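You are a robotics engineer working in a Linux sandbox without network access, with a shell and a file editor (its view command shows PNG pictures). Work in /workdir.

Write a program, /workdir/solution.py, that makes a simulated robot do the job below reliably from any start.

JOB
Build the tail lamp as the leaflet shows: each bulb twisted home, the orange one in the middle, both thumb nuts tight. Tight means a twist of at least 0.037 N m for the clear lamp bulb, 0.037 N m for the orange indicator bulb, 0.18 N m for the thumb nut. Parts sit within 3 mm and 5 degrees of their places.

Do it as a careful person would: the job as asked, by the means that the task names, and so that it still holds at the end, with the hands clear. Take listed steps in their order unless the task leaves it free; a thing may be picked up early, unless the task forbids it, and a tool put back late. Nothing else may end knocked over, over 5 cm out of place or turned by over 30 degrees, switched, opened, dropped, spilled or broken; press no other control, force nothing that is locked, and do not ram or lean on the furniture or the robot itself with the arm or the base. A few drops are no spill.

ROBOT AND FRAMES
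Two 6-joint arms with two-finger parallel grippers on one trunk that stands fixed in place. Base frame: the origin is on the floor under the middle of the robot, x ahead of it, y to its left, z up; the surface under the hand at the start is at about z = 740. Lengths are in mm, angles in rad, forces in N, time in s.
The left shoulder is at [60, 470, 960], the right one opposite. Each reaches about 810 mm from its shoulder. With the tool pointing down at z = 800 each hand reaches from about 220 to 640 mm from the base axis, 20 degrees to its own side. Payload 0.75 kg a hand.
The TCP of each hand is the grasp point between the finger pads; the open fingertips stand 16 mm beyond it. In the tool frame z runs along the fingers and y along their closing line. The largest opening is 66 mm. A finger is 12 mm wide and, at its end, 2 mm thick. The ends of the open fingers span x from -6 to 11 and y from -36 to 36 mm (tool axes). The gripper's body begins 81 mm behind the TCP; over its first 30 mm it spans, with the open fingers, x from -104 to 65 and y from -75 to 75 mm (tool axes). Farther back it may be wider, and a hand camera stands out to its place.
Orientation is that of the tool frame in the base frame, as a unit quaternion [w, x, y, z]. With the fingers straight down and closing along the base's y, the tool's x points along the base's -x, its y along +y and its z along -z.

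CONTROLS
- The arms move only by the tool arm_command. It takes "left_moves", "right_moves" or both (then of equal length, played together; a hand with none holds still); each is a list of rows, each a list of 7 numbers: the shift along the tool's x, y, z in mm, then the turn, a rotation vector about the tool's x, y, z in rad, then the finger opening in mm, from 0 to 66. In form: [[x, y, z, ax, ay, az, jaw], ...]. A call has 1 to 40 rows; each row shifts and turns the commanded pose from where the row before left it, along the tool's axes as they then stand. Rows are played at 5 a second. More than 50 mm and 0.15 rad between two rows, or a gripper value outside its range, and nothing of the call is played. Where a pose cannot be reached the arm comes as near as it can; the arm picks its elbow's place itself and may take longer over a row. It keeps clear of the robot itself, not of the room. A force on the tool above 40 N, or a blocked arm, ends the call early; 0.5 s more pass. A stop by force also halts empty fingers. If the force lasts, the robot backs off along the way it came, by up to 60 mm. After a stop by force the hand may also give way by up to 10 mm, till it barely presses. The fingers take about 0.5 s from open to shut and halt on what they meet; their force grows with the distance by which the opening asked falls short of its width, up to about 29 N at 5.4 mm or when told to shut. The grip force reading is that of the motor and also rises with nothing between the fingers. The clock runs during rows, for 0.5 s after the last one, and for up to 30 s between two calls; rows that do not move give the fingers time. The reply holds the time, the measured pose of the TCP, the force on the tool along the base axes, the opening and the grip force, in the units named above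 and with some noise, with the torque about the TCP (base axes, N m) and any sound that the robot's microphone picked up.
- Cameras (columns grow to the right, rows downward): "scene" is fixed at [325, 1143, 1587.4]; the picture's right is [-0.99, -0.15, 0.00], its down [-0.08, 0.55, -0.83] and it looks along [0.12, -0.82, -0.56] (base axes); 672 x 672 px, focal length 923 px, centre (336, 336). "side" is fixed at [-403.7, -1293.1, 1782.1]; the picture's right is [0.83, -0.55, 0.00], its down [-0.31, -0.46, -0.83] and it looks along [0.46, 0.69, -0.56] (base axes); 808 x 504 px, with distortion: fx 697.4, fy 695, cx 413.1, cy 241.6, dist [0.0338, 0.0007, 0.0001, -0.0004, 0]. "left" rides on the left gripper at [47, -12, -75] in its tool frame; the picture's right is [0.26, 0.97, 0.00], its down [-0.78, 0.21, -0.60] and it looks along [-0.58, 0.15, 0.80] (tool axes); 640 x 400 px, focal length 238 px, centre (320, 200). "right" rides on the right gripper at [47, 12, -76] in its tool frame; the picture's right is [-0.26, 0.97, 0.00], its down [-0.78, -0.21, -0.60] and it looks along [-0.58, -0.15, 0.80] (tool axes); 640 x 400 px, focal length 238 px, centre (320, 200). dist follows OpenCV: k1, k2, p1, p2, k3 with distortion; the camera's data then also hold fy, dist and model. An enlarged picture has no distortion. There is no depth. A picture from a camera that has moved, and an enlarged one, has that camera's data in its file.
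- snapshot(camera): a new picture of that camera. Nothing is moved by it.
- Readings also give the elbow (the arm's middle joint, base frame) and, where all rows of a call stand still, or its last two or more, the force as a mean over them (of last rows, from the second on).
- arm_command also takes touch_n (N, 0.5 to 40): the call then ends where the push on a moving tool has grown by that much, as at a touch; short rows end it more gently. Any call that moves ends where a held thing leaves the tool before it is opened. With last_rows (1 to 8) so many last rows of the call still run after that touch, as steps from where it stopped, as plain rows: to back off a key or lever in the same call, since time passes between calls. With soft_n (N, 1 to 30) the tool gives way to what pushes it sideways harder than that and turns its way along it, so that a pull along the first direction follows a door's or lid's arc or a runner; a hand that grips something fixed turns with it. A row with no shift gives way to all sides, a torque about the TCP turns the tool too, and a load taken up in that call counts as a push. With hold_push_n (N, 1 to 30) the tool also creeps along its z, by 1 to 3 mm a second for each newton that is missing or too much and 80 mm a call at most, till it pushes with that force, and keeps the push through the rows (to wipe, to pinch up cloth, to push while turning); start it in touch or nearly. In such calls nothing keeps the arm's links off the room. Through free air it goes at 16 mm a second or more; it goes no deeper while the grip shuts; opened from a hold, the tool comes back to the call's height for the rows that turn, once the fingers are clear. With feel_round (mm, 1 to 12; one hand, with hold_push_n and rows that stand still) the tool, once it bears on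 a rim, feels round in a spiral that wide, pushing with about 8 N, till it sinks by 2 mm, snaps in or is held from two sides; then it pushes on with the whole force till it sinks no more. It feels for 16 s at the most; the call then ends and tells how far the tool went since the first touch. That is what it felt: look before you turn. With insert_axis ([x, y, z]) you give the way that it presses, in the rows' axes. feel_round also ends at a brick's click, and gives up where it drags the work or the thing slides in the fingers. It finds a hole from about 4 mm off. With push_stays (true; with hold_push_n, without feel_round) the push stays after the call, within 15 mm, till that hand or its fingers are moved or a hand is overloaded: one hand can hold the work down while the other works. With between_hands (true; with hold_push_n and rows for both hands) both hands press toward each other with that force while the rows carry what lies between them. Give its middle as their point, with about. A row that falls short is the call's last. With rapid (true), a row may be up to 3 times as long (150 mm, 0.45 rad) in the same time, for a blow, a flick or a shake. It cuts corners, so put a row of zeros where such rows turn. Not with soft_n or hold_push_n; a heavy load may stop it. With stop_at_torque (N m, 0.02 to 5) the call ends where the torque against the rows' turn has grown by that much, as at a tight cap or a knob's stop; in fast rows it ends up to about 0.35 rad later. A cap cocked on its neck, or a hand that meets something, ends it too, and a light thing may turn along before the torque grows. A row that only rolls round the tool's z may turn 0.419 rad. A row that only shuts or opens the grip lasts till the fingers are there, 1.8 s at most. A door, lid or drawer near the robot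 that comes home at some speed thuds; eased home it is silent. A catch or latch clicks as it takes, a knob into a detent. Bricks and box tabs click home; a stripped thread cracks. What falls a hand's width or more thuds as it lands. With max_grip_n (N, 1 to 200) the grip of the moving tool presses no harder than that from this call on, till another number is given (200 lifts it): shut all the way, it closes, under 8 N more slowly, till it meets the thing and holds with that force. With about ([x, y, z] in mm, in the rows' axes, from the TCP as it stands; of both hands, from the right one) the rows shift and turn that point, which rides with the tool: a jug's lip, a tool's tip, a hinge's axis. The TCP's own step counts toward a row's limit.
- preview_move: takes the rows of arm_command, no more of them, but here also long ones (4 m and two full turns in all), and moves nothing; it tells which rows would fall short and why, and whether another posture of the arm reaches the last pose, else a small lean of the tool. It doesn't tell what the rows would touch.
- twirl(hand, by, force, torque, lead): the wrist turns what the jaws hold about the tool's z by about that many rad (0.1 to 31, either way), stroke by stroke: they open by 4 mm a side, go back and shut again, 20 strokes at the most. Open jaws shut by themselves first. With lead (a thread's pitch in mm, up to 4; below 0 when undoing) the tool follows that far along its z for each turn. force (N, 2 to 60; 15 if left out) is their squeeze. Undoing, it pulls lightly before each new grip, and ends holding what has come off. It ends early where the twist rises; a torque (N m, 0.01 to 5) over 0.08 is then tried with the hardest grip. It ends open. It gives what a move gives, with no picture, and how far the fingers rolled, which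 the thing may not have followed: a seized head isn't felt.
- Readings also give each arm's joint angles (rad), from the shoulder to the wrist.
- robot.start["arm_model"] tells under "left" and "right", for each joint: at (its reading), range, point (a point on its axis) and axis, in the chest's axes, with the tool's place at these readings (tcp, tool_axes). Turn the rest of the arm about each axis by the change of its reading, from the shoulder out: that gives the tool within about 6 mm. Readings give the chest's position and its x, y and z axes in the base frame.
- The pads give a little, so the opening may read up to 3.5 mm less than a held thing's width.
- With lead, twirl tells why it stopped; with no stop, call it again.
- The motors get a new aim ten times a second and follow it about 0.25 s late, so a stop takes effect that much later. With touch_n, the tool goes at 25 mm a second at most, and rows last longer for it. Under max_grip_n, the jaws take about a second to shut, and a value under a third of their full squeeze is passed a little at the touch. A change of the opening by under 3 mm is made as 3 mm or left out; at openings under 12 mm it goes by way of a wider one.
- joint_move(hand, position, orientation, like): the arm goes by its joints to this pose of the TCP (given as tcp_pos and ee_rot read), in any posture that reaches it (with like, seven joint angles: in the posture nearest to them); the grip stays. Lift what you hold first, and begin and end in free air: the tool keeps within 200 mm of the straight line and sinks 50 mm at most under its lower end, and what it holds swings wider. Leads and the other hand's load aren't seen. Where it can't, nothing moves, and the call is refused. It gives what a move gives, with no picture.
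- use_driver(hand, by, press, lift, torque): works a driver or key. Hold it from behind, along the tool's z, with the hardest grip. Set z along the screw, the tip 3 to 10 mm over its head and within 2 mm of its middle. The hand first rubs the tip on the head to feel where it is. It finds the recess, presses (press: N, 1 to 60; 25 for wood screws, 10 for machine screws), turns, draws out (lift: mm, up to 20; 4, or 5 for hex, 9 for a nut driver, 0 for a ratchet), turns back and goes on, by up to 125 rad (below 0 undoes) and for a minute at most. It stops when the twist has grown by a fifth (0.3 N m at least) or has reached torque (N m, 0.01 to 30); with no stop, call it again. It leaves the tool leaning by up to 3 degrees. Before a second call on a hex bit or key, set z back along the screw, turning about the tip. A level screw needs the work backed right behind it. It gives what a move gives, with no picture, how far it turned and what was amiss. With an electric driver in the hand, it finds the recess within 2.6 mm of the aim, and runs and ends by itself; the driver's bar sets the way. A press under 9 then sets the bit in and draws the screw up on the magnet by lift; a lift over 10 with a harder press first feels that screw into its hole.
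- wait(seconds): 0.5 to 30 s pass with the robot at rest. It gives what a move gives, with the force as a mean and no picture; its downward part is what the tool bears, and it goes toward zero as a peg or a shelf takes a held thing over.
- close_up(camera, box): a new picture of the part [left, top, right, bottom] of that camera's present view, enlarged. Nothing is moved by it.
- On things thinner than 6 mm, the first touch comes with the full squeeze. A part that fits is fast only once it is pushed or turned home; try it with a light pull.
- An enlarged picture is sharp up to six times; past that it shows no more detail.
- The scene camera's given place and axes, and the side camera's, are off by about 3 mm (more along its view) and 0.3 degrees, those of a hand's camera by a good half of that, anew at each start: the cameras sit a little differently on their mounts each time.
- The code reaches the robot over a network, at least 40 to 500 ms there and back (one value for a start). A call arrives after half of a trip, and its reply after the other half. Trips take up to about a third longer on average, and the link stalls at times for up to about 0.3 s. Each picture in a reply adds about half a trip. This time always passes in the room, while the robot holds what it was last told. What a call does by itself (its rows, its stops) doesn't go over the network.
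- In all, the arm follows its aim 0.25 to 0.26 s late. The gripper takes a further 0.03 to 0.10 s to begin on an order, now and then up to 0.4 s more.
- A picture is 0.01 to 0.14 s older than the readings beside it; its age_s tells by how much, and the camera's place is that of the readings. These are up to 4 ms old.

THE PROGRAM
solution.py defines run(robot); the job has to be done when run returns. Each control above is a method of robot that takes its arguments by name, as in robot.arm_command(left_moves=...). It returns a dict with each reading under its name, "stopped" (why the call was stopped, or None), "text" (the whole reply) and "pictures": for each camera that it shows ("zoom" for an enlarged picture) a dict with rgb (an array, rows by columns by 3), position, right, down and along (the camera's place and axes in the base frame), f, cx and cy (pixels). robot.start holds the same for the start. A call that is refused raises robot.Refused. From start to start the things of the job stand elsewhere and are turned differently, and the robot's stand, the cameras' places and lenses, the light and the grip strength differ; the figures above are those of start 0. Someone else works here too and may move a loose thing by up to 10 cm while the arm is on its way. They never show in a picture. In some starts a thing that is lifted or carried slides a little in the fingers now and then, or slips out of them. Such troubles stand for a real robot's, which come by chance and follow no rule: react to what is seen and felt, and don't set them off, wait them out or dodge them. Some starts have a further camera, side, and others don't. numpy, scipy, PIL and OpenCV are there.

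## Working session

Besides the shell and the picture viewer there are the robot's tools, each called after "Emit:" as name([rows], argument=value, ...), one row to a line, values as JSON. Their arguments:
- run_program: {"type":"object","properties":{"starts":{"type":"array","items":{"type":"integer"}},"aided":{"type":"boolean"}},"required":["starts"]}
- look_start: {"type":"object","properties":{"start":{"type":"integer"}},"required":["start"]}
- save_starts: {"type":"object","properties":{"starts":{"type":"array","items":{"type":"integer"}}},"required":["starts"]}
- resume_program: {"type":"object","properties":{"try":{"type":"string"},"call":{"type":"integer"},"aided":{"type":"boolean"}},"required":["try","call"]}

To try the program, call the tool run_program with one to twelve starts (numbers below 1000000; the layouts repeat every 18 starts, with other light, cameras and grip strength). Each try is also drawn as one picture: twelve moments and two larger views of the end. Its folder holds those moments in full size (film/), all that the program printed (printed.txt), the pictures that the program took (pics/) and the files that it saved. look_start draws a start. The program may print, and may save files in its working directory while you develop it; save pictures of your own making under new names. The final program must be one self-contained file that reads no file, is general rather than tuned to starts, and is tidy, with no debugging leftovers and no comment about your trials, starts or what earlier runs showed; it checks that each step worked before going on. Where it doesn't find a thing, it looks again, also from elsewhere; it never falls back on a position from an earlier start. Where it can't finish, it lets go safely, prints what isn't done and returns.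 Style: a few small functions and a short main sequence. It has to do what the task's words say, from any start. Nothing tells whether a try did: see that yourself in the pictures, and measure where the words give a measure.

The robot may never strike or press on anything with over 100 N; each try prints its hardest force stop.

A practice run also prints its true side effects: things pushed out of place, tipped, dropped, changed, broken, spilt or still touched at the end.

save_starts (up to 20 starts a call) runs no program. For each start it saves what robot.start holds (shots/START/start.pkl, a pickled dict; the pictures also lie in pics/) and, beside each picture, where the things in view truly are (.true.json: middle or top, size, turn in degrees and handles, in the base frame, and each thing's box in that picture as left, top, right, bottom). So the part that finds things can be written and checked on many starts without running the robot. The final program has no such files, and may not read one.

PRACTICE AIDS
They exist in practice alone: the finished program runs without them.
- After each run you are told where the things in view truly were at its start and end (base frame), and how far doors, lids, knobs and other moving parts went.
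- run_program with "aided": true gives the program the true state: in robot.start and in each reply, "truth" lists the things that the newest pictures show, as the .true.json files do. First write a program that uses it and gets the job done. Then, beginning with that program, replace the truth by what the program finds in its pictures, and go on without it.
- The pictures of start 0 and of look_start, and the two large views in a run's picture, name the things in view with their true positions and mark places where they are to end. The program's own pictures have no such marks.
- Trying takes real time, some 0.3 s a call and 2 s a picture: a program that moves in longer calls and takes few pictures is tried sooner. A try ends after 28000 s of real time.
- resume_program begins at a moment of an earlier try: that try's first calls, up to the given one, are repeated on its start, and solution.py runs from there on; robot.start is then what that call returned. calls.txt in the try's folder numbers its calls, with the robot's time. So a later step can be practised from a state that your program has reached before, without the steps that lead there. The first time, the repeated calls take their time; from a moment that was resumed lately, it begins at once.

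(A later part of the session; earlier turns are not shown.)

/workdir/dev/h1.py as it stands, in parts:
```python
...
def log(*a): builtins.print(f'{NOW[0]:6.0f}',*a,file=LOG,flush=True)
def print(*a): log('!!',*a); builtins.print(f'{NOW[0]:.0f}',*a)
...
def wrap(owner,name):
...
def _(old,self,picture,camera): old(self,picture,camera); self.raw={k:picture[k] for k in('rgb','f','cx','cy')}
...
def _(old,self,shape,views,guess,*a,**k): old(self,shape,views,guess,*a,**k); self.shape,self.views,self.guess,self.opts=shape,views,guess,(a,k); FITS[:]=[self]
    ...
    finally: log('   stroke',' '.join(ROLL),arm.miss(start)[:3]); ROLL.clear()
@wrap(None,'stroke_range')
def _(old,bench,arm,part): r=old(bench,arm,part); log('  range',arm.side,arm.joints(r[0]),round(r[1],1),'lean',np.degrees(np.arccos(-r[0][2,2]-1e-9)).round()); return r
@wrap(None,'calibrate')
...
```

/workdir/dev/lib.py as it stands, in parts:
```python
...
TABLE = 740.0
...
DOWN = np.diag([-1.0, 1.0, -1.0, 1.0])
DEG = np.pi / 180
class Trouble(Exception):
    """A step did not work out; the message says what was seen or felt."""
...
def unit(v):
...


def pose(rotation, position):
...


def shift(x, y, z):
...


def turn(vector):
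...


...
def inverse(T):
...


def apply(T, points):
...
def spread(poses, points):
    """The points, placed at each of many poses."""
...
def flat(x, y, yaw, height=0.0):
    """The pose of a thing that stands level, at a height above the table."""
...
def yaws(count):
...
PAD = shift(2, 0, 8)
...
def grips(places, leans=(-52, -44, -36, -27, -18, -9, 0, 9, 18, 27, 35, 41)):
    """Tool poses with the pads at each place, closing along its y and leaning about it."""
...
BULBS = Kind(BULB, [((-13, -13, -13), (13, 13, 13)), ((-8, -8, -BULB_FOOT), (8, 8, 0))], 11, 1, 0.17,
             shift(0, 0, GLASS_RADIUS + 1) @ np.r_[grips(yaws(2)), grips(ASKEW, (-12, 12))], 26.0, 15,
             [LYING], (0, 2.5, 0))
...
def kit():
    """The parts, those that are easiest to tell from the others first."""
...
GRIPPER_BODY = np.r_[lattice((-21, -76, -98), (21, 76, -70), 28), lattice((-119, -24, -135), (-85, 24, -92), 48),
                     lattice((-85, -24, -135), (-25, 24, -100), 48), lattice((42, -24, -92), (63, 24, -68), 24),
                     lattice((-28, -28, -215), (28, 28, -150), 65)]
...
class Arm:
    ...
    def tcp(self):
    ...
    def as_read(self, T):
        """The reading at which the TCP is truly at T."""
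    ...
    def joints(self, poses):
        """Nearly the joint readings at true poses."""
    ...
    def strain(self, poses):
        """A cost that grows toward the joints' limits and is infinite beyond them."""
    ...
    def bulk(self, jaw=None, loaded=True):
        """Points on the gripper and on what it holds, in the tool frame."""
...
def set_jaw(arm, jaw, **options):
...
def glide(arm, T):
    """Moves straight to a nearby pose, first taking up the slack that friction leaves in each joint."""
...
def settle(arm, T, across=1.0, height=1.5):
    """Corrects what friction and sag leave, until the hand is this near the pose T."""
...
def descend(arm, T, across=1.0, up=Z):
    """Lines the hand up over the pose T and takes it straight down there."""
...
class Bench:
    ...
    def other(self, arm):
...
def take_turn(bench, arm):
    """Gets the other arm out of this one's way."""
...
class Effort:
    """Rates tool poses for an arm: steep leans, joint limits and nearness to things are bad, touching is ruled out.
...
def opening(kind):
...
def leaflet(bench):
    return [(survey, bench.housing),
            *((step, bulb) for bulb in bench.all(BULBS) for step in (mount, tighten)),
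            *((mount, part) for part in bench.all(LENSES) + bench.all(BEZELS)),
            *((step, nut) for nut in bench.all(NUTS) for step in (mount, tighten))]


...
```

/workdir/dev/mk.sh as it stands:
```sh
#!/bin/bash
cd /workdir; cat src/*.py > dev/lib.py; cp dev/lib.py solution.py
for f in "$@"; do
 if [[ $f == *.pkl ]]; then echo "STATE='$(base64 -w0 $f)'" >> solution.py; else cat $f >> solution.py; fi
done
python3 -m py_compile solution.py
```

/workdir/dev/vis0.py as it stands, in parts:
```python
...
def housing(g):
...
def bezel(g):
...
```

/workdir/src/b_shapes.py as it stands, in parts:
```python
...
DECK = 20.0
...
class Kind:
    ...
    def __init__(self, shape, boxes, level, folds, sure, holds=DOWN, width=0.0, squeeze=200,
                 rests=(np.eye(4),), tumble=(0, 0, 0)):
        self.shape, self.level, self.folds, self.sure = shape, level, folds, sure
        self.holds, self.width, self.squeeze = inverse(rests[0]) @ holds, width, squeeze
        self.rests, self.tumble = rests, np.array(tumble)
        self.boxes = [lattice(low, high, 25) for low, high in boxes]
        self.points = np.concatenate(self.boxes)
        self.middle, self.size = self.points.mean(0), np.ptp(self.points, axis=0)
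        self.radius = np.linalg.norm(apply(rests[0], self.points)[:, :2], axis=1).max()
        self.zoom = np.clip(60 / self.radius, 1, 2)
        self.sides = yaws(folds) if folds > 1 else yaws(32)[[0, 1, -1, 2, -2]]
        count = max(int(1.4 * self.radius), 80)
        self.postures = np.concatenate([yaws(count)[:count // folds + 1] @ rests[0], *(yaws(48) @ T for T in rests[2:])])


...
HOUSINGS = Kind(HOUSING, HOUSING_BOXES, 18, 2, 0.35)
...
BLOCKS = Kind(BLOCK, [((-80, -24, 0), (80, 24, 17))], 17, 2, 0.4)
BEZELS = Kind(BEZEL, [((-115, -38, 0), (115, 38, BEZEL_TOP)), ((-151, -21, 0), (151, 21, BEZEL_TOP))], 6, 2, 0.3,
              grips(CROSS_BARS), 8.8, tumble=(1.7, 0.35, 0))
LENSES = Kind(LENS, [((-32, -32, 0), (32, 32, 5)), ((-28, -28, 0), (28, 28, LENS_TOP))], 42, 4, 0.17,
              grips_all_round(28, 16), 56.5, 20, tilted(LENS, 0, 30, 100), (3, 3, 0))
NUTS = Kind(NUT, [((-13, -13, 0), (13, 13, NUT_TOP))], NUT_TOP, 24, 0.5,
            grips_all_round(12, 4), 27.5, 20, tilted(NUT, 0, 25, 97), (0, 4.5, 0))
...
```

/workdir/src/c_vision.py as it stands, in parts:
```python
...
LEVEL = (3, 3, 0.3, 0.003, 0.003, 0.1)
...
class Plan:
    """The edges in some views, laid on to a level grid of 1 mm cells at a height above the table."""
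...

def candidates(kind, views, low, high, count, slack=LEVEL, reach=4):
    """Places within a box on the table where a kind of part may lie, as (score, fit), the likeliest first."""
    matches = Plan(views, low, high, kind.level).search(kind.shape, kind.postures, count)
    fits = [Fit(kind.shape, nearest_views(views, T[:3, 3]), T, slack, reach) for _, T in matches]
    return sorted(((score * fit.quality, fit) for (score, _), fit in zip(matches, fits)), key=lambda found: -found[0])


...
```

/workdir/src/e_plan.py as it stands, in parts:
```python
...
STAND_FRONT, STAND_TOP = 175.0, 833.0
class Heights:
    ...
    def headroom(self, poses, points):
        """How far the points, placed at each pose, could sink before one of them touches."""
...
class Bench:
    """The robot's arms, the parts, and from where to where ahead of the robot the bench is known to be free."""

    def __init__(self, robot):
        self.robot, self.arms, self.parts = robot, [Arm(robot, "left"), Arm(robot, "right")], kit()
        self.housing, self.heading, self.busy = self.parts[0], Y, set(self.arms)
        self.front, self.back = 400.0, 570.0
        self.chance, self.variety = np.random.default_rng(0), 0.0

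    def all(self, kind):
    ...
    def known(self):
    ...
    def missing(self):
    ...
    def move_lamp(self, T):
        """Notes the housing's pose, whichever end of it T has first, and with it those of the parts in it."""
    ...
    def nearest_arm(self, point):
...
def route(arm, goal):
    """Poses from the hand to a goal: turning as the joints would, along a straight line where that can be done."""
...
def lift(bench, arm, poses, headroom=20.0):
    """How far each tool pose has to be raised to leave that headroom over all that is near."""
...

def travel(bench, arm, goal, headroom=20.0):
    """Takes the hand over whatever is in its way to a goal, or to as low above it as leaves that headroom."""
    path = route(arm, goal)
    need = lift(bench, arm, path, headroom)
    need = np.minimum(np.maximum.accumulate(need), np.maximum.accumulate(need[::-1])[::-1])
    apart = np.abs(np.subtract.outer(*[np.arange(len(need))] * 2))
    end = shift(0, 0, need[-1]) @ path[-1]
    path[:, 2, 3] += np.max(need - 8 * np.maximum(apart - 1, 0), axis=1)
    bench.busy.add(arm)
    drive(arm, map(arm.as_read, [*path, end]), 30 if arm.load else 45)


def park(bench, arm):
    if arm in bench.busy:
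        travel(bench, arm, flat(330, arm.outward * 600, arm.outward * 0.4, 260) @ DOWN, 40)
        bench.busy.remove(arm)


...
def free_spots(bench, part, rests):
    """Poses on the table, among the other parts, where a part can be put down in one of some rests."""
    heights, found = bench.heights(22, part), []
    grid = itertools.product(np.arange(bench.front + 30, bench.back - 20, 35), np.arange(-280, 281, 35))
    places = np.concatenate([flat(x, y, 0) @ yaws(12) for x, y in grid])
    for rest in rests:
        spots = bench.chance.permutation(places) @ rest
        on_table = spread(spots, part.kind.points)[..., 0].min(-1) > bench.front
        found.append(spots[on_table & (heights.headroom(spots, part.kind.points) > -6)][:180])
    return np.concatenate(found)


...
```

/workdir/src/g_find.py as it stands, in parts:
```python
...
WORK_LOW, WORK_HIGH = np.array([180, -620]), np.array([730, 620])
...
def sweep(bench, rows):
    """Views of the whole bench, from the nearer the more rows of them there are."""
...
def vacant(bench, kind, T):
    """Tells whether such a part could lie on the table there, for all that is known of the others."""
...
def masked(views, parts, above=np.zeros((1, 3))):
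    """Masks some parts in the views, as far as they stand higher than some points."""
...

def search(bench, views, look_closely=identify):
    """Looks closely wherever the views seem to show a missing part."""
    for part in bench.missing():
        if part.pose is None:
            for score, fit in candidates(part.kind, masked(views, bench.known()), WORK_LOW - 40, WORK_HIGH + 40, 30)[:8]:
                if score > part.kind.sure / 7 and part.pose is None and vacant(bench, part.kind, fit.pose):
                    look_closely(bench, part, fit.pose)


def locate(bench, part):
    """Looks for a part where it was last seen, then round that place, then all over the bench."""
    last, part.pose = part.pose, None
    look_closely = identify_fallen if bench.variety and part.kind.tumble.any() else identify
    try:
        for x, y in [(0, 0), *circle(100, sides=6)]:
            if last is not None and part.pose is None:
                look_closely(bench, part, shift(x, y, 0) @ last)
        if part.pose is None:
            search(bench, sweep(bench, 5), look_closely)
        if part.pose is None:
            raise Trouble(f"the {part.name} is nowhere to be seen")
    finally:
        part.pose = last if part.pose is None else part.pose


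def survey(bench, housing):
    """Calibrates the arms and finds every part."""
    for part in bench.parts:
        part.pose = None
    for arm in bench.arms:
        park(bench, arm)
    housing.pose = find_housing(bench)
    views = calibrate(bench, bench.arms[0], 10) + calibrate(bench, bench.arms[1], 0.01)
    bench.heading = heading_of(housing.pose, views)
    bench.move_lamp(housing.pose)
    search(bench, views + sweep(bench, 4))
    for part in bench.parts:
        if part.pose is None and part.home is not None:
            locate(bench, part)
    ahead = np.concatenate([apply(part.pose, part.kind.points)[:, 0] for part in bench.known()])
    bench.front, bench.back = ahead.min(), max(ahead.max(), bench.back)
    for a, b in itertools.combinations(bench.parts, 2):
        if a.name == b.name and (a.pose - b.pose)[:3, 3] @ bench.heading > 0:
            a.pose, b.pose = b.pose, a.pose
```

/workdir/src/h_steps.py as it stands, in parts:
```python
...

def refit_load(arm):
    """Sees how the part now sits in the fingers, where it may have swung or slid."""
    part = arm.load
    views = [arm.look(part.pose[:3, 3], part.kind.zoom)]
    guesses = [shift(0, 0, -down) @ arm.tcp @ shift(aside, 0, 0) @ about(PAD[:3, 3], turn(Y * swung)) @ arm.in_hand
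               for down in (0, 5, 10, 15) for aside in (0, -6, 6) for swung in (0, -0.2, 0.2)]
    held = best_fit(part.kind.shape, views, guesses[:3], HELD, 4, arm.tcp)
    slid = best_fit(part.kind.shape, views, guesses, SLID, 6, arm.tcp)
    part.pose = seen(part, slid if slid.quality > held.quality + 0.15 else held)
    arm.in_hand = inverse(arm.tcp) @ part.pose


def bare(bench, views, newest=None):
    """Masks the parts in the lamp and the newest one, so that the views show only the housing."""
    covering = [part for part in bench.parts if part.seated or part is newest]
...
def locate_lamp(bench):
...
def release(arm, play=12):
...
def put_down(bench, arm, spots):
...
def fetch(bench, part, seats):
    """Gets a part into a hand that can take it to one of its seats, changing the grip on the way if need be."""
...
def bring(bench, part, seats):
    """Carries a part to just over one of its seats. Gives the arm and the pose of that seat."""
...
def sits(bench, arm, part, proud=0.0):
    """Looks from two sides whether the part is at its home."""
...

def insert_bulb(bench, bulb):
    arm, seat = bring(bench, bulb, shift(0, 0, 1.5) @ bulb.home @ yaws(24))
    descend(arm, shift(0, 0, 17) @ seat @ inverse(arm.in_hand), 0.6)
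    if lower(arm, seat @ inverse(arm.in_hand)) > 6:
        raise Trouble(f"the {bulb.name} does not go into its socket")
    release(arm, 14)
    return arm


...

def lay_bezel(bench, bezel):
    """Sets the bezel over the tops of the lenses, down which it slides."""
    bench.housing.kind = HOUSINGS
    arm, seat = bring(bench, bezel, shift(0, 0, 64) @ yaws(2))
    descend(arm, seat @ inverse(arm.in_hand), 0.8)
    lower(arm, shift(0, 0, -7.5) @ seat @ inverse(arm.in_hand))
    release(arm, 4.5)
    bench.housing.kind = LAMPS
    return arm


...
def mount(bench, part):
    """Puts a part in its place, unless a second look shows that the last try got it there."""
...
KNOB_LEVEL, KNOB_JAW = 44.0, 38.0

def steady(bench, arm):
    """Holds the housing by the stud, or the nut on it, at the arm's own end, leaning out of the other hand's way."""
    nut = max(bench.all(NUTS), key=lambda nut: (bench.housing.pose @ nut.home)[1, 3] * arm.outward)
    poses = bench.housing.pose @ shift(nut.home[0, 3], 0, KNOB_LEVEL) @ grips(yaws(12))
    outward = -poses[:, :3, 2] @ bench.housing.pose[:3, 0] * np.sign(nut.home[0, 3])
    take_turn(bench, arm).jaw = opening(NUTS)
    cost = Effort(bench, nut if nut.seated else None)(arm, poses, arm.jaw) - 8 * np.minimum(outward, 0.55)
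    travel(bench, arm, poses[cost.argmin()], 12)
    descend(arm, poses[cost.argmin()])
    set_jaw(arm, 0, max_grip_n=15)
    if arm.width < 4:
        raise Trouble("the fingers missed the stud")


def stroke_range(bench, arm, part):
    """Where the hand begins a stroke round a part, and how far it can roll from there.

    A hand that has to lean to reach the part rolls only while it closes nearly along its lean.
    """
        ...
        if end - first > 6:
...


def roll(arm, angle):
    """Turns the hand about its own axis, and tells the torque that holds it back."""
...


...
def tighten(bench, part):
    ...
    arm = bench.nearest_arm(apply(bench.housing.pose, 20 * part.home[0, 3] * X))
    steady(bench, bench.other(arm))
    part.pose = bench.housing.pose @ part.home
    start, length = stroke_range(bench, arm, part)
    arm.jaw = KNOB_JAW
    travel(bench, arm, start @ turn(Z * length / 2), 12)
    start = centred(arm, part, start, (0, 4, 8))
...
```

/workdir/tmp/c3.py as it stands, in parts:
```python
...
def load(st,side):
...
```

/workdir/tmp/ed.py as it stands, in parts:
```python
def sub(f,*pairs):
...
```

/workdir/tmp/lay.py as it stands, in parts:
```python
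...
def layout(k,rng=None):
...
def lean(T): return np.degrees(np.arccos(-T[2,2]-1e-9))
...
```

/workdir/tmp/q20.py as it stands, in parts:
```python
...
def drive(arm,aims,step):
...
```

```bash
cd /workdir; cat tmp/ed.py; cp -r src tmp/src_050; cat > tmp/e1.py <<'E'
from ed import sub
sub('src/b_shapes.py',
"""        self.postures = np.concatenate([yaws(count)[:count // folds + 1] @ rests[0], *(yaws(48) @ T for T in rests[2:])])
""","""        self.postures = yaws(count)[:count // folds + 1] @ rests[0]
        self.fallen_postures = np.concatenate([self.postures, *(yaws(48) @ T for T in rests[2:])])
""",
"6, 2, 0.3,\n","6, 2, 0.22,\n")
sub('src/c_vision.py',
"count, slack=LEVEL, reach=4):\n    \"\"\"Places","count, slack=LEVEL, reach=4, fallen=False):\n    \"\"\"Places",
"    matches = Plan(views, low, high, kind.level).search(kind.shape, kind.postures, count)\n",
"    postures = kind.fallen_postures if fallen else kind.postures\n    matches = Plan(views, low, high, kind.level).search(kind.shape, postures, count)\n")
sub('src/g_find.py',
("def search(bench","def locate(bench"),'''def search(bench, views, fallen=False):
    """Looks closely wherever the views seem to show a missing part."""
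    for part in bench.missing():
        if part.pose is None:
            found = candidates(part.kind, masked(views, bench.known()), WORK_LOW - 40, WORK_HIGH + 40, 30, fallen=fallen)
            for score, fit in found[:8]:
                if score > part.kind.sure / 7 and part.pose is None and vacant(bench, part.kind, fit.pose):
                    (identify_fallen if fallen else identify)(bench, part, fit.pose)


''',
"    look_closely = identify_fallen if bench.variety and part.kind.tumble.any() else identify\n","    fallen = bench.variety and part.kind.tumble.any()\n",
"                look_closely(bench, part, shift(x, y, 0) @ last)","                (identify_fallen if fallen else identify)(bench, part, shift(x, y, 0) @ last)",
"sweep(bench, 5), look_closely)","sweep(bench, 5), fallen)",
"    bench.move_lamp(housing.pose)\n    search","    bench.move_lamp(housing.pose)\n    bench.site = housing.pose\n    search")
sub('src/e_plan.py',
"        self.front, self.back = 400.0, 570.0\n","        self.site, self.front, self.back = None, 400.0, 570.0\n",
'"""The robot\'s arms, the parts, and from where to where ahead of the robot the bench is known to be free."""',
'"""The arms, the parts, the housing\'s first site, and from where to where ahead the bench is known to be free."""',
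("def travel(bench","def park("),'''def travel(bench, arm, goal, headroom=20.0):
    """Takes the hand up, over whatever is in its way, and down to a goal or as near as leaves that headroom."""
    path, spare = route(arm, goal), 12 + (arm.load.kind.radius / 15 if arm.load else 0)
    need = lift(bench, arm, path, headroom + spare)
    need = np.minimum(np.maximum.accumulate(need), np.maximum.accumulate(need[::-1])[::-1])
    apart = np.abs(np.subtract.outer(*[np.arange(len(need))] * 2))
    end = shift(0, 0, max(need[-1] - spare, 0)) @ path[-1]
    path[:, 2, 3] += np.max(need - 8 * np.maximum(apart - 2, 0), axis=1)
    bench.busy.add(arm)
    if path[0, 2, 3] > arm.tcp[2, 3] + 8:
        drive(arm, [arm.as_read(path[0])])
    drive(arm, map(arm.as_read, [*path, end]), 25 if arm.load else 45)


''',
"        on_table = spread(spots, part.kind.points)[..., 0].min(-1) > bench.front\n",
"        ahead = spread(spots, part.kind.points)[..., 0]\n        on_table = (ahead.min(-1) > bench.front) & (ahead.max(-1) < bench.back + 20)\n")
sub('src/h_steps.py',
('def refit_load(arm):','    views = [arm.look'),'''def refit_load(arm):
    """Sees how the part now sits in the fingers, and tells how far it has swung or slid there."""
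    part, before = arm.load, arm.load.pose
''',
"    arm.in_hand = inverse(arm.tcp) @ part.pose\n\n\ndef bare","    arm.in_hand = inverse(arm.tcp) @ part.pose\n    return np.abs(apply(part.pose - before, part.kind.points)).max()\n\n\ndef bare",
"16)\n    refit_load(arm)\n","16)\n    if refit_load(arm) > 7 and part.kind is BEZELS:\n        raise Trouble(\"the bezel has shifted in the fingers, and may have touched the lenses\")\n",
("def lay_bezel(","    descend(arm, seat @ inverse(arm.in_hand), 0.8)"),'''def check_lenses(bench, bezel):
    """Takes the bezel off the lamp if it is caught there, and seats again any lens that has been disturbed."""
    if bezel.pose[2, 3] > TABLE + DECK:
        put_down(bench, fetch(bench, bezel, OVER_THE_LENSES), free_spots(bench, bezel, BEZELS.rests))
        locate(bench, bezel)
    for lens in bench.all(LENSES):
        if not (lens.seated and sits(bench, bench.nearest_arm(bench.housing.pose[:3, 3]), lens)):
            mount(bench, lens)


def lay_bezel(bench, bezel):
    """Sets the bezel over the tops of the lenses, down which it slides."""
    bench.housing.kind = HOUSINGS
    check_lenses(bench, bezel)
    arm, seat = bring(bench, bezel, OVER_THE_LENSES)
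''',
"def insert_bulb(","OVER_THE_LENSES = shift(0, 0, 64) @ yaws(2)\n\n\ndef insert_bulb(",
"    locate(bench, part)\n    if not (at_home","    keep_in_place(bench, bench.housing)\n    locate(bench, part)\n    if not (at_home",
('def steady(bench','    poses = bench.housing.pose @ shift(nut'),'''def own_nut(bench, arm):
    return max(bench.all(NUTS), key=lambda nut: (bench.housing.pose @ nut.home)[1, 3] * arm.outward)


def steady(bench, arm):
    """Holds the housing by the stud, or the nut on it, at the arm's own end, leaning out of the other hand's way."""
    nut = own_nut(bench, arm)
''',
"def stroke_range(",'''def keep_in_place(bench, housing):
    """Slides each end of the housing back if it has strayed, or is so near the stand that the hands lack room."""
    for arm in bench.arms:
        now, wanted = (apply(T, own_nut(bench, arm).home[:3, 3]) for T in (housing.pose, bench.site))
        wanted[0] = max(wanted[0], STAND_FRONT + 84)
        if now[0] < STAND_FRONT + 70 or np.linalg.norm(wanted - now) > 32:
            steady(bench, arm)
            T = shift(*(wanted - now)[:2], 0) @ arm.tcp
            glide(arm, T)
            settle(arm, T, 3, 3)
            release(arm)
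            bench.move_lamp(shift(*(wanted - now)[:2] / 2, 0) @ housing.pose)
            locate_lamp(bench)


def stroke_range(''')
E
cd tmp; python3 e1.py; cd ..; diff -r src tmp/src_050 | grep -c '^[<>]'
```

```text
def sub(f,*pairs):
    f='/workdir/'+f; s=open(f).read()
    for a,b in zip(pairs[::2],pairs[1::2]):
        if isinstance(a,tuple): i=s.index(a[0]); j=s.index(a[1],i) if a[1] else len(s); s=s[:i]+b+s[j:]
        else: assert a in s,a; s=s.replace(a,b)
    open(f,'w').write(s)
91
```

```bash
cd /workdir; cat > tmp/e2.py <<'E'
from ed import sub
sub('src/h_steps.py',
("    for lens in bench.all(LENSES):\n        if not (lens.seated","def lay_bezel"),'''    for lens in bench.all(LENSES):
        was_seated, lens.seated = lens.seated, False
        if not was_seated:
            mount(bench, lens)
        elif not sits(bench, bench.nearest_arm(bench.housing.pose[:3, 3]), lens):
            raise Trouble(f"the {lens.name} no longer sits in its place")
        lens.seated = True


''')
sub('src/i_main.py',"for nut in bench.all(NUTS) for step in (mount, tighten))]","for nut in bench.all(NUTS) for step in (mount, tighten)),\n            (keep_in_place, bench.housing)]")
sub('dev/h1.py',"15>k>G","16>k>G")
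E
cd tmp; grep -q was_seated ../src/h_steps.py || python3 e2.py; cd ..; dev/mk.sh dev/h1.py; cat > tmp/tw.py <<'E'
from lay import *
import lib
def put(arm,T,*a): arm.reading=arm.aim=arm.as_read(T)
lib.travel=lambda b,arm,T,*a: put(arm,T); lib.descend=put
def sj(arm,j,**k): arm.jaw=j; arm.width=8
lib.set_jaw=sj
rng=np.random.default_rng(0)
for k in map(int,sys.argv[1:]) if sys.argv[1:] else range(18):
  out=[]
  for trial in range(4):
    b=layout(k); H=b.housing.pose=shift(*rng.uniform(-14,14,2),0)@b.housing.pose@turn(Z*rng.uniform(-.05,.05))
    if k==3: H[0,3]=max(H[0,3],250)
    loose=[p for p in b.parts]; K=kit(); nuts=[p for p in K if p.kind is NUTS]; bulbs=[p for p in K if p.kind is BULBS]
    for n,o in zip(nuts,[p for p in loose if p.kind is NUTS]): n.pose=o.pose
    b.parts=[p for p in loose if p.kind not in(NUTS,BULBS)]+nuts+bulbs; s=''
    for p in bulbs+nuts:
        if p is nuts[0]:
            new=[q for q in K if q.kind in(LENSES,BEZELS)]
            for q in new: q.pose=H@q.home
            b.parts=[q for q in b.parts if q.kind not in(LENSES,BEZELS)]+new
        p.pose=H@p.home; p.seated=True
        arm=b.nearest_arm(apply(H,20*p.home[0,3]*X))
        try:
            steady(b,b.other(arm)); st,l=stroke_range(b,arm,p); s+=f'{arm.side[0]}{l:.1f}/{lean(st):.0f} '
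        except Trouble: s+='FAIL '
    out.append(s)
  print(k,'| '.join(out))
E
cd tmp; time python3 tw.py
```

```text
0 l1.6/5 r0.9/14 r5.4/2 l5.4/0 r5.4/0 | l5.4/0 l0.9/12 r5.4/2 l5.4/0 r5.4/0 | l5.2/2 l0.8/15 r2.0/3 l5.4/0 r5.4/0 | l1.6/5 l0.8/17 r1.4/6 l5.4/0 r5.4/0 
1 l3.1/0 l2.4/2 r0.8/17 l5.4/0 r1.4/6 | l5.4/0 l2.6/0 r0.7/18 l5.4/0 r1.4/6 | l5.4/0 l2.7/0 r0.8/15 l5.4/0 r2.1/3 | l5.4/0 l2.6/0 r0.8/17 l5.4/0 r1.4/6 
2 l5.4/0 l2.7/0 r1.6/5 l5.4/0 r5.4/0 | l5.4/0 l2.7/0 r1.2/8 l5.4/0 r5.4/0 | l5.4/0 l2.7/0 r2.1/3 l5.4/0 r5.4/0 | l5.4/0 l2.7/0 r1.6/5 l5.4/0 r5.4/0 
3 l2.4/0 l2.3/0 r5.4/0 l1.2/0 r5.4/0 | l5.4/0 l2.4/0 r5.4/0 l2.2/0 r5.4/0 | l5.4/0 l2.4/0 r5.4/0 l2.1/0 r5.4/0 | l5.4/0 l2.4/0 r5.4/0 l5.4/0 r5.4/0 
4 r5.4/0 l2.5/0 l5.4/0 r5.4/0 l5.4/0 | r5.4/0 l2.6/0 l5.4/0 r5.4/0 l5.4/0 | r5.4/0 l2.6/0 l5.4/0 r5.4/0 l5.4/0 | r5.4/0 l2.6/0 l5.4/0 r5.4/0 l5.4/0 
5 l5.4/0 l2.7/0 r5.4/0 l5.4/0 r5.4/0 | l5.4/0 l2.7/0 r5.4/0 l5.4/0 r5.4/0 | l5.4/0 l2.7/0 r2.1/3 l5.4/0 r5.4/0 | l5.4/0 l2.6/0 r5.2/0 l5.4/0 r5.4/0 
6 l5.4/0 l2.7/0 r2.1/3 l5.4/0 r5.4/0 | l5.4/0 l2.7/0 r5.2/2 l5.4/0 r5.4/0 | l5.4/0 l2.7/0 r2.1/3 l5.4/0 r5.4/0 | l5.4/0 l2.7/0 r5.2/2 l5.4/0 r5.4/0 
7 r5.4/0 r2.3/0 l5.4/0 r5.4/0 l5.4/0 | r5.4/0 r2.3/0 l5.4/0 r5.4/0 l5.4/0 | r5.4/0 r2.2/0 l5.4/0 r5.4/0 l5.4/0 | r5.4/0 r2.3/0 l5.4/0 r5.4/0 l5.4/0 
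8 l5.4/0 l2.5/0 r5.4/0 l5.4/0 r5.4/0 | l5.4/0 l2.6/0 r5.4/0 l5.4/0 r5.4/0 | l5.4/0 l2.6/0 r5.4/0 l5.4/0 r5.4/0 | l5.4/0 l2.5/0 r5.4/0 l5.4/0 r5.4/0 
9 l5.4/0 l2.8/0 r2.1/3 l5.4/0 r5.4/0 | l5.4/0 l2.8/0 r2.1/3 l5.4/0 r5.4/0 | l5.4/0 l2.8/0 r1.6/5 l5.4/0 r5.4/0 | l5.4/0 l2.8/0 r2.1/3 l5.4/0 r5.4/0 
10 l5.4/0 l2.6/0 r5.4/0 l5.4/0 r5.4/0 | l5.4/0 r2.5/0 r5.4/0 l5.4/0 r5.4/0 | l5.4/0 r2.5/0 r5.4/0 l5.4/0 r5.4/0 | l5.4/0 l2.7/0 r5.4/0 l5.4/0 r5.4/0 
11 l1.6/5 r2.7/0 r5.4/0 l5.4/0 r5.4/0 | l5.4/2 r2.7/0 r5.4/0 l5.4/0 r5.4/0 | l1.4/6 r2.7/0 r5.4/0 l5.4/0 r5.4/0 | l5.0/2 r2.6/0 r5.4/0 l5.4/0 r5.4/0 
12 r1.6/5 l2.3/0 l5.4/0 r5.4/0 l5.4/0 | r1.6/5 l2.4/0 l5.4/0 r5.4/0 l5.4/0 | r5.4/0 l2.2/0 l5.4/0 r5.4/0 l5.4/0 | r2.1/3 l2.4/0 l5.4/0 r5.4/0 l5.4/0 
13 r5.4/0 l2.7/0 l5.4/0 r5.4/0 l5.4/0 | r5.4/0 l2.7/0 l5.4/0 r5.4/0 l5.4/0 | r5.4/0 l2.7/0 l5.4/0 r5.4/0 l5.4/0 | r5.4/0 l2.7/0 l5.4/0 r5.4/0 l5.4/0 
14 l5.4/0 l2.8/0 r0.9/14 l5.4/0 r5.4/0 | l5.4/0 l2.8/0 r0.9/14 l5.4/0 r5.4/0 | l5.4/0 l2.8/0 r0.8/17 l5.4/0 r5.4/2 | l5.4/0 l2.8/0 r0.8/17 l5.4/0 r2.1/3 
15 r5.4/0 l2.9/0 l5.4/0 r5.4/0 l5.4/0 | r5.4/0 l2.9/0 l5.4/0 r5.4/0 l5.4/0 | r5.4/0 l2.9/0 l5.4/0 r5.4/0 l5.4/0 | r5.4/0 l2.9/0 l5.4/0 r5.4/0 l5.4/0 
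16 r3.6/0 FAIL l5.4/0 r5.4/0 l1.5/0 | r5.4/0 r2.5/0 l5.4/0 r5.4/0 l1.6/0 | r5.4/0 r0.7/3 l5.4/0 r5.4/0 l5.4/0 | r3.5/0 FAIL l5.4/0 r5.4/0 l1.5/0 
17 r1.0/11 l2.9/0 l5.4/0 r5.4/0 l5.4/0 | r1.2/8 l2.9/0 l5.4/0 r5.4/0 l5.4/0 | r1.2/8 l3.0/0 l5.4/0 r5.4/0 l5.4/0 | r1.2/8 l3.0/0 l5.4/0 r5.4/0 l5.4/0 
real	0m19.040s
user	0m17.086s
sys	0m2.088s
```

```bash
cd /workdir; cat > tmp/e3.py <<'E'
from ed import sub
sub('src/h_steps.py',
("def steady(bench","    set_jaw(arm, 0, max_grip_n=15)"),'''def stud_grips(bench, arm):
    """Tool poses round the stud or nut at the arm's own end, first those that lean out of the other hand's way."""
    nut = own_nut(bench, arm)
    poses = bench.housing.pose @ shift(nut.home[0, 3], 0, KNOB_LEVEL) @ grips(yaws(12))
    outward = -poses[:, :3, 2] @ bench.housing.pose[:3, 0] * np.sign(nut.home[0, 3])
    cost = Effort(bench, nut if nut.seated else None)(arm, poses, opening(NUTS)) - 8 * np.minimum(outward, 0.55)
    if not np.isfinite(cost).any():
        raise Trouble(f"the {arm.side} hand cannot hold the housing")
    return poses[cost.argsort()[:np.isfinite(cost).sum()]]


def steady(bench, arm, T):
    """Takes hold of the housing with the tool at the pose T."""
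    take_turn(bench, arm).jaw = opening(NUTS)
    travel(bench, arm, T, 12)
    descend(arm, T)
''',
"            steady(bench, arm)\n","            steady(bench, arm, stud_grips(bench, arm)[0])\n",
("def stroke_range(","def roll("),'''def stroke_range(bench, arm, part, obstacle):
    """Where the hand begins a stroke round a part, and how far it can roll from there, if it has the room.

    A hand that has to lean to reach the part rolls only while it closes nearly along its lean.
    """
    effort, rolls = Effort(bench, part), np.arange(-2.7, 2.71, 0.1)
    knob = flat(*part.pose[:2, 3], 0, KNOB_LEVEL)
    for lean in np.arange(0, 25, 1.5) * DEG:
        T = knob @ turn(unit(np.cross(Z, arm.shoulder - knob[:3, 3])) * lean) @ DOWN @ shift(0, 0, -PAD[2, 3])
        poses = np.array([T @ turn(Z * roll) for roll in rolls - arm.joints(T)[5]])
        clearance = np.linalg.norm(spread(poses, GRIPPER_BODY)[:, :, None] - obstacle, axis=-1).min((1, 2))
        usable = (np.isfinite(effort(arm, poses, KNOB_JAW)) & (arm.strain(poses) < 4.5) & (clearance > 40)
                  & (lean * (1 - np.abs(np.sin(rolls))) < 1.6 * DEG))
        runs = np.flatnonzero(np.diff(np.r_[0, usable, 0])).reshape(-1, 2)
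        first, end = max(runs, key=np.ptp, default=(0, 0))
        if end - first > 6:
            return poses[first], rolls[end - 1] - rolls[first]
    return None


def plan_twist(bench, arm, part):
    """A grip for the other hand on the housing, and the start and length of a stroke that it leaves room for."""
    other = bench.other(arm)
    for hold in stud_grips(bench, other)[:25]:
        if found := stroke_range(bench, arm, part, apply(hold, other.bulk(NUTS.width))):
            return hold, *found
    raise Trouble(f"no hand can twist the {part.name}")


''',
"""    steady(bench, bench.other(arm))
    part.pose = bench.housing.pose @ part.home
    start, length = stroke_range(bench, arm, part)
""","""    part.pose = bench.housing.pose @ part.home
    hold, start, length = plan_twist(bench, arm, part)
    steady(bench, bench.other(arm), hold)
""")
sub('dev/h1.py',"@wrap(None,'stroke_range')\ndef _(old,bench,arm,part): r=old(bench,arm,part); log('  range',arm.side,arm.joints(r[0]),round(r[1],1),'lean',np.degrees(np.arccos(-r[0][2,2]","@wrap(None,'plan_twist')\ndef _(old,bench,arm,part): r=old(bench,arm,part); log('  range',arm.side,arm.joints(r[1]),round(r[2],1),'lean',np.degrees(np.arccos(-r[1][2,2]")
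sub('tmp/tw.py',"steady(b,b.other(arm)); st,l=stroke_range(b,arm,p)","_,st,l=plan_twist(b,arm,p)")
E
cd tmp; python3 e3.py; cd ..; dev/mk.sh dev/h1.py; cd tmp; time python3 tw.py 16 16 16 16 3 3 7 7 0 0 1 1 14
```

```text
16 r5.4/0 r0.7/3 l5.4/0 r5.4/0 l5.4/0 | r2.7/0 r0.6/24 l5.4/0 r5.4/0 l0.8/0 | r5.4/0 r0.9/0 l5.4/0 r5.4/0 l2.4/0 | r5.4/0 r0.7/3 l5.4/0 r5.4/0 l5.4/0 
16 r5.4/0 r0.8/3 l5.4/0 r5.4/0 l5.4/0 | r3.5/0 r0.6/24 l5.4/0 r5.4/0 l1.2/0 | r5.4/0 r0.8/0 l5.4/0 r5.4/0 l1.7/0 | r3.5/0 r0.6/24 l5.4/0 r5.4/0 l1.0/0 
16 r3.6/0 r2.5/0 l5.4/0 r5.4/0 l1.6/0 | r5.4/0 r0.8/3 l5.4/0 r5.4/0 l5.4/0 | r5.4/0 r0.7/3 l5.4/0 r5.4/0 l5.4/0 | r5.4/0 r0.7/3 l5.4/0 r5.4/0 l5.4/0 
16 r3.5/0 r2.4/0 l5.4/0 r5.4/0 l1.4/0 | r5.4/0 r2.4/0 l5.4/0 r5.4/0 l1.6/0 | r5.4/0 r1.0/11 l5.4/0 r5.4/0 l5.4/0 | r5.4/0 r0.8/3 l5.4/0 r5.4/0 l5.4/0 
3 l5.4/0 l2.4/0 r5.4/0 l1.3/0 r5.4/0 | l5.4/0 l2.4/0 r5.4/0 l5.4/0 r5.4/0 | l5.4/0 l2.4/0 r5.4/0 l1.7/0 r5.4/0 | l5.4/0 l2.4/0 r5.4/0 l5.4/0 r5.4/0 
3 l5.4/0 l2.4/0 r5.4/0 l5.4/0 r5.4/0 | l5.4/0 l2.4/0 r5.4/0 l1.4/0 r5.4/0 | l5.4/0 l2.4/0 r5.4/0 l2.1/0 r5.4/0 | l2.4/0 l2.3/0 r5.4/0 l1.2/0 r5.4/0 
7 r5.4/0 r2.3/0 l5.4/0 r5.4/0 l5.4/0 | r5.4/0 r2.3/0 l5.4/0 r5.4/0 l5.4/0 | r5.4/0 r2.3/0 l5.4/0 r5.4/0 l5.4/0 | r5.4/0 r2.3/0 l5.4/0 r5.4/0 l5.4/0 
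7 r5.4/0 r2.3/0 l5.4/0 r5.4/0 l5.4/0 | r5.4/0 r2.3/0 l5.4/0 r5.4/0 l5.4/0 | r5.4/0 r2.2/0 l5.4/0 r5.4/0 l5.4/0 | r5.4/0 r2.3/0 l5.4/0 r5.4/0 l5.4/0 
0 l5.4/0 l0.9/12 r2.1/3 l5.4/0 r5.4/0 | l1.6/5 r0.8/15 r2.1/3 l5.4/0 r5.4/0 | l2.1/3 l0.8/15 r1.4/6 l5.4/0 r5.4/0 | l2.1/3 r0.9/14 r2.1/3 l5.4/0 r5.4/0 
0 l5.4/0 l0.9/12 r5.2/0 l5.4/0 r5.4/0 | l5.4/0 l0.9/12 r5.4/0 l5.4/0 r5.4/0 | l2.1/3 r0.8/15 r1.6/5 l5.4/0 r5.4/0 | l5.4/0 l0.9/12 r5.2/0 l5.4/0 r5.4/0 
1 l5.4/0 l2.6/0 r0.8/17 l5.4/0 r1.4/6 | l5.4/0 l2.7/0 r0.8/15 l5.4/0 r1.6/5 | l5.4/0 l2.5/0 r0.8/17 l5.4/0 r1.4/6 | l5.4/0 l2.6/0 r0.8/17 l5.4/0 r1.4/6 
1 l5.4/0 l2.7/0 r0.7/18 l5.4/0 r1.2/8 | l5.4/0 l2.6/0 r0.7/18 l5.4/0 r1.2/8 | l3.1/0 l2.4/0 r0.7/18 l5.4/0 r1.2/8 | l5.4/0 l2.7/0 r0.7/20 l5.4/0 r1.2/8 
14 l5.4/0 l2.8/0 r0.9/14 l5.4/0 r5.4/0 | l5.4/0 l2.7/0 r0.9/14 l5.4/0 r5.4/0 | l5.4/0 l2.8/0 r1.1/9 l5.4/0 r5.4/0 | l5.4/0 l2.7/0 r0.9/12 l5.4/0 r5.4/0 
real	0m33.483s
user	0m29.713s
sys	0m3.802s
```

```bash
cd /workdir; cat > tmp/e4.py <<'E'
from ed import sub
sub('src/h_steps.py',
"    return None\n\n\ndef plan_twist","    return None, -np.inf\n\n\ndef plan_twist",
("    for hold in stud_grips(bench, other)[:25]","def roll("),'''    holds = stud_grips(bench, other)[:14]
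    starts, lengths = zip(*(stroke_range(bench, arm, part, apply(hold, other.bulk(15))) for hold in holds))
    best = np.argmax(np.minimum(lengths, 2.2) - 0.1 * np.arange(len(holds)))
    if starts[best] is None:
        raise Trouble(f"no hand can twist the {part.name}")
    return holds[best], starts[best], lengths[best]


''')
E
cd tmp; python3 e4.py; cd ..; dev/mk.sh dev/h1.py; cd tmp; time python3 tw.py 16 16 16 16 3 3 7  0 1 14
```

```text
16 r5.4/0 r2.4/0 l5.4/0 r5.4/0 l5.4/0 | r2.7/0 r0.6/24 l5.4/0 r5.4/0 l0.8/0 | r5.4/0 r2.4/0 l5.4/0 r5.4/0 l2.4/0 | r5.4/0 r2.4/0 l5.4/0 r5.4/0 l5.4/0 
16 r5.4/0 r2.5/0 l5.4/0 r5.4/0 l5.4/0 | r3.5/0 r0.6/24 l5.4/0 r5.4/0 l1.2/0 | r5.4/0 r2.4/0 l5.4/0 r5.4/0 l1.7/0 | r3.5/0 r0.6/24 l5.4/0 r5.4/0 l1.0/0 
16 r3.6/0 r2.5/0 l5.4/0 r5.4/0 l1.6/0 | r5.4/0 r2.4/0 l5.4/0 r5.4/0 l5.4/0 | r5.4/0 r2.4/0 l5.4/0 r5.4/0 l5.4/0 | r5.4/0 r2.4/0 l5.4/0 r5.4/0 l5.4/0 
16 r3.5/0 r2.4/0 l5.4/0 r5.4/0 l1.4/0 | r5.4/0 r2.4/0 l5.4/0 r5.4/0 l1.6/0 | r5.4/0 r2.4/0 l5.4/0 r5.4/0 l5.4/0 | r5.4/0 r2.5/0 l5.4/0 r5.4/0 l5.4/0 
3 l5.4/0 l2.4/0 r5.4/0 l1.3/0 r5.4/0 | l5.4/0 l2.4/0 r5.4/0 l5.4/0 r5.4/0 | l5.4/0 l2.4/0 r5.4/0 l1.7/0 r5.4/0 | l5.4/0 l2.4/0 r5.4/0 l5.4/0 r5.4/0 
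3 l5.4/0 l2.4/0 r5.4/0 l5.4/0 r5.4/0 | l5.4/0 l2.4/0 r5.4/0 l1.4/0 r5.4/0 | l5.4/0 l2.4/0 r5.4/0 l2.1/0 r5.4/0 | l2.4/0 l2.3/0 r5.4/0 l1.2/0 r5.4/0 
7 r5.4/0 r2.3/0 l5.4/0 r5.4/0 l5.4/0 | r5.4/0 r2.3/0 l5.4/0 r5.4/0 l5.4/0 | r5.4/0 r2.3/0 l5.4/0 r5.4/0 l5.4/0 | r5.4/0 r2.3/0 l5.4/0 r5.4/0 l5.4/0 
0 l5.2/0 l0.8/15 r2.1/3 l5.4/0 r5.4/0 | l1.4/6 r0.9/14 r2.1/3 l5.4/0 r5.4/0 | l2.1/3 l0.8/17 r1.4/6 l5.4/0 r5.4/0 | l5.4/2 l0.8/15 r1.2/8 l5.4/0 r5.4/0 
1 l5.4/0 l2.6/0 r0.7/18 l5.4/0 r1.2/8 | l5.4/0 l2.7/0 r0.7/18 l5.4/0 r1.2/8 | l5.4/0 l2.7/0 r0.7/21 l5.4/0 r1.1/9 | l3.1/0 l2.4/0 r0.7/18 l5.4/0 r1.2/8 
14 l5.4/0 l2.7/0 r0.9/12 l5.4/0 r5.4/0 | l5.4/0 l2.8/0 r1.0/11 l5.4/0 r5.4/0 | l5.4/0 l2.7/0 r0.9/14 l5.4/0 r5.4/0 | l5.4/0 l2.8/0 r0.9/12 l5.4/0 r5.4/0 
real	3m22.387s
user	2m56.229s
sys	0m25.843s
```

```bash
cd /workdir; python3 - <<'E'
import random
random.seed(51)
print([random.randrange(2000,55000)*18+l for l in (3,16,6,1,2,8,9,14,15,4)])
E
python3 -m pyflakes dev/lib.py
```

```text
[323265, 628432, 687498, 227017, 326288, 308960, 687555, 337802, 504771, 682780]
python3.13: No module named pyflakes
```

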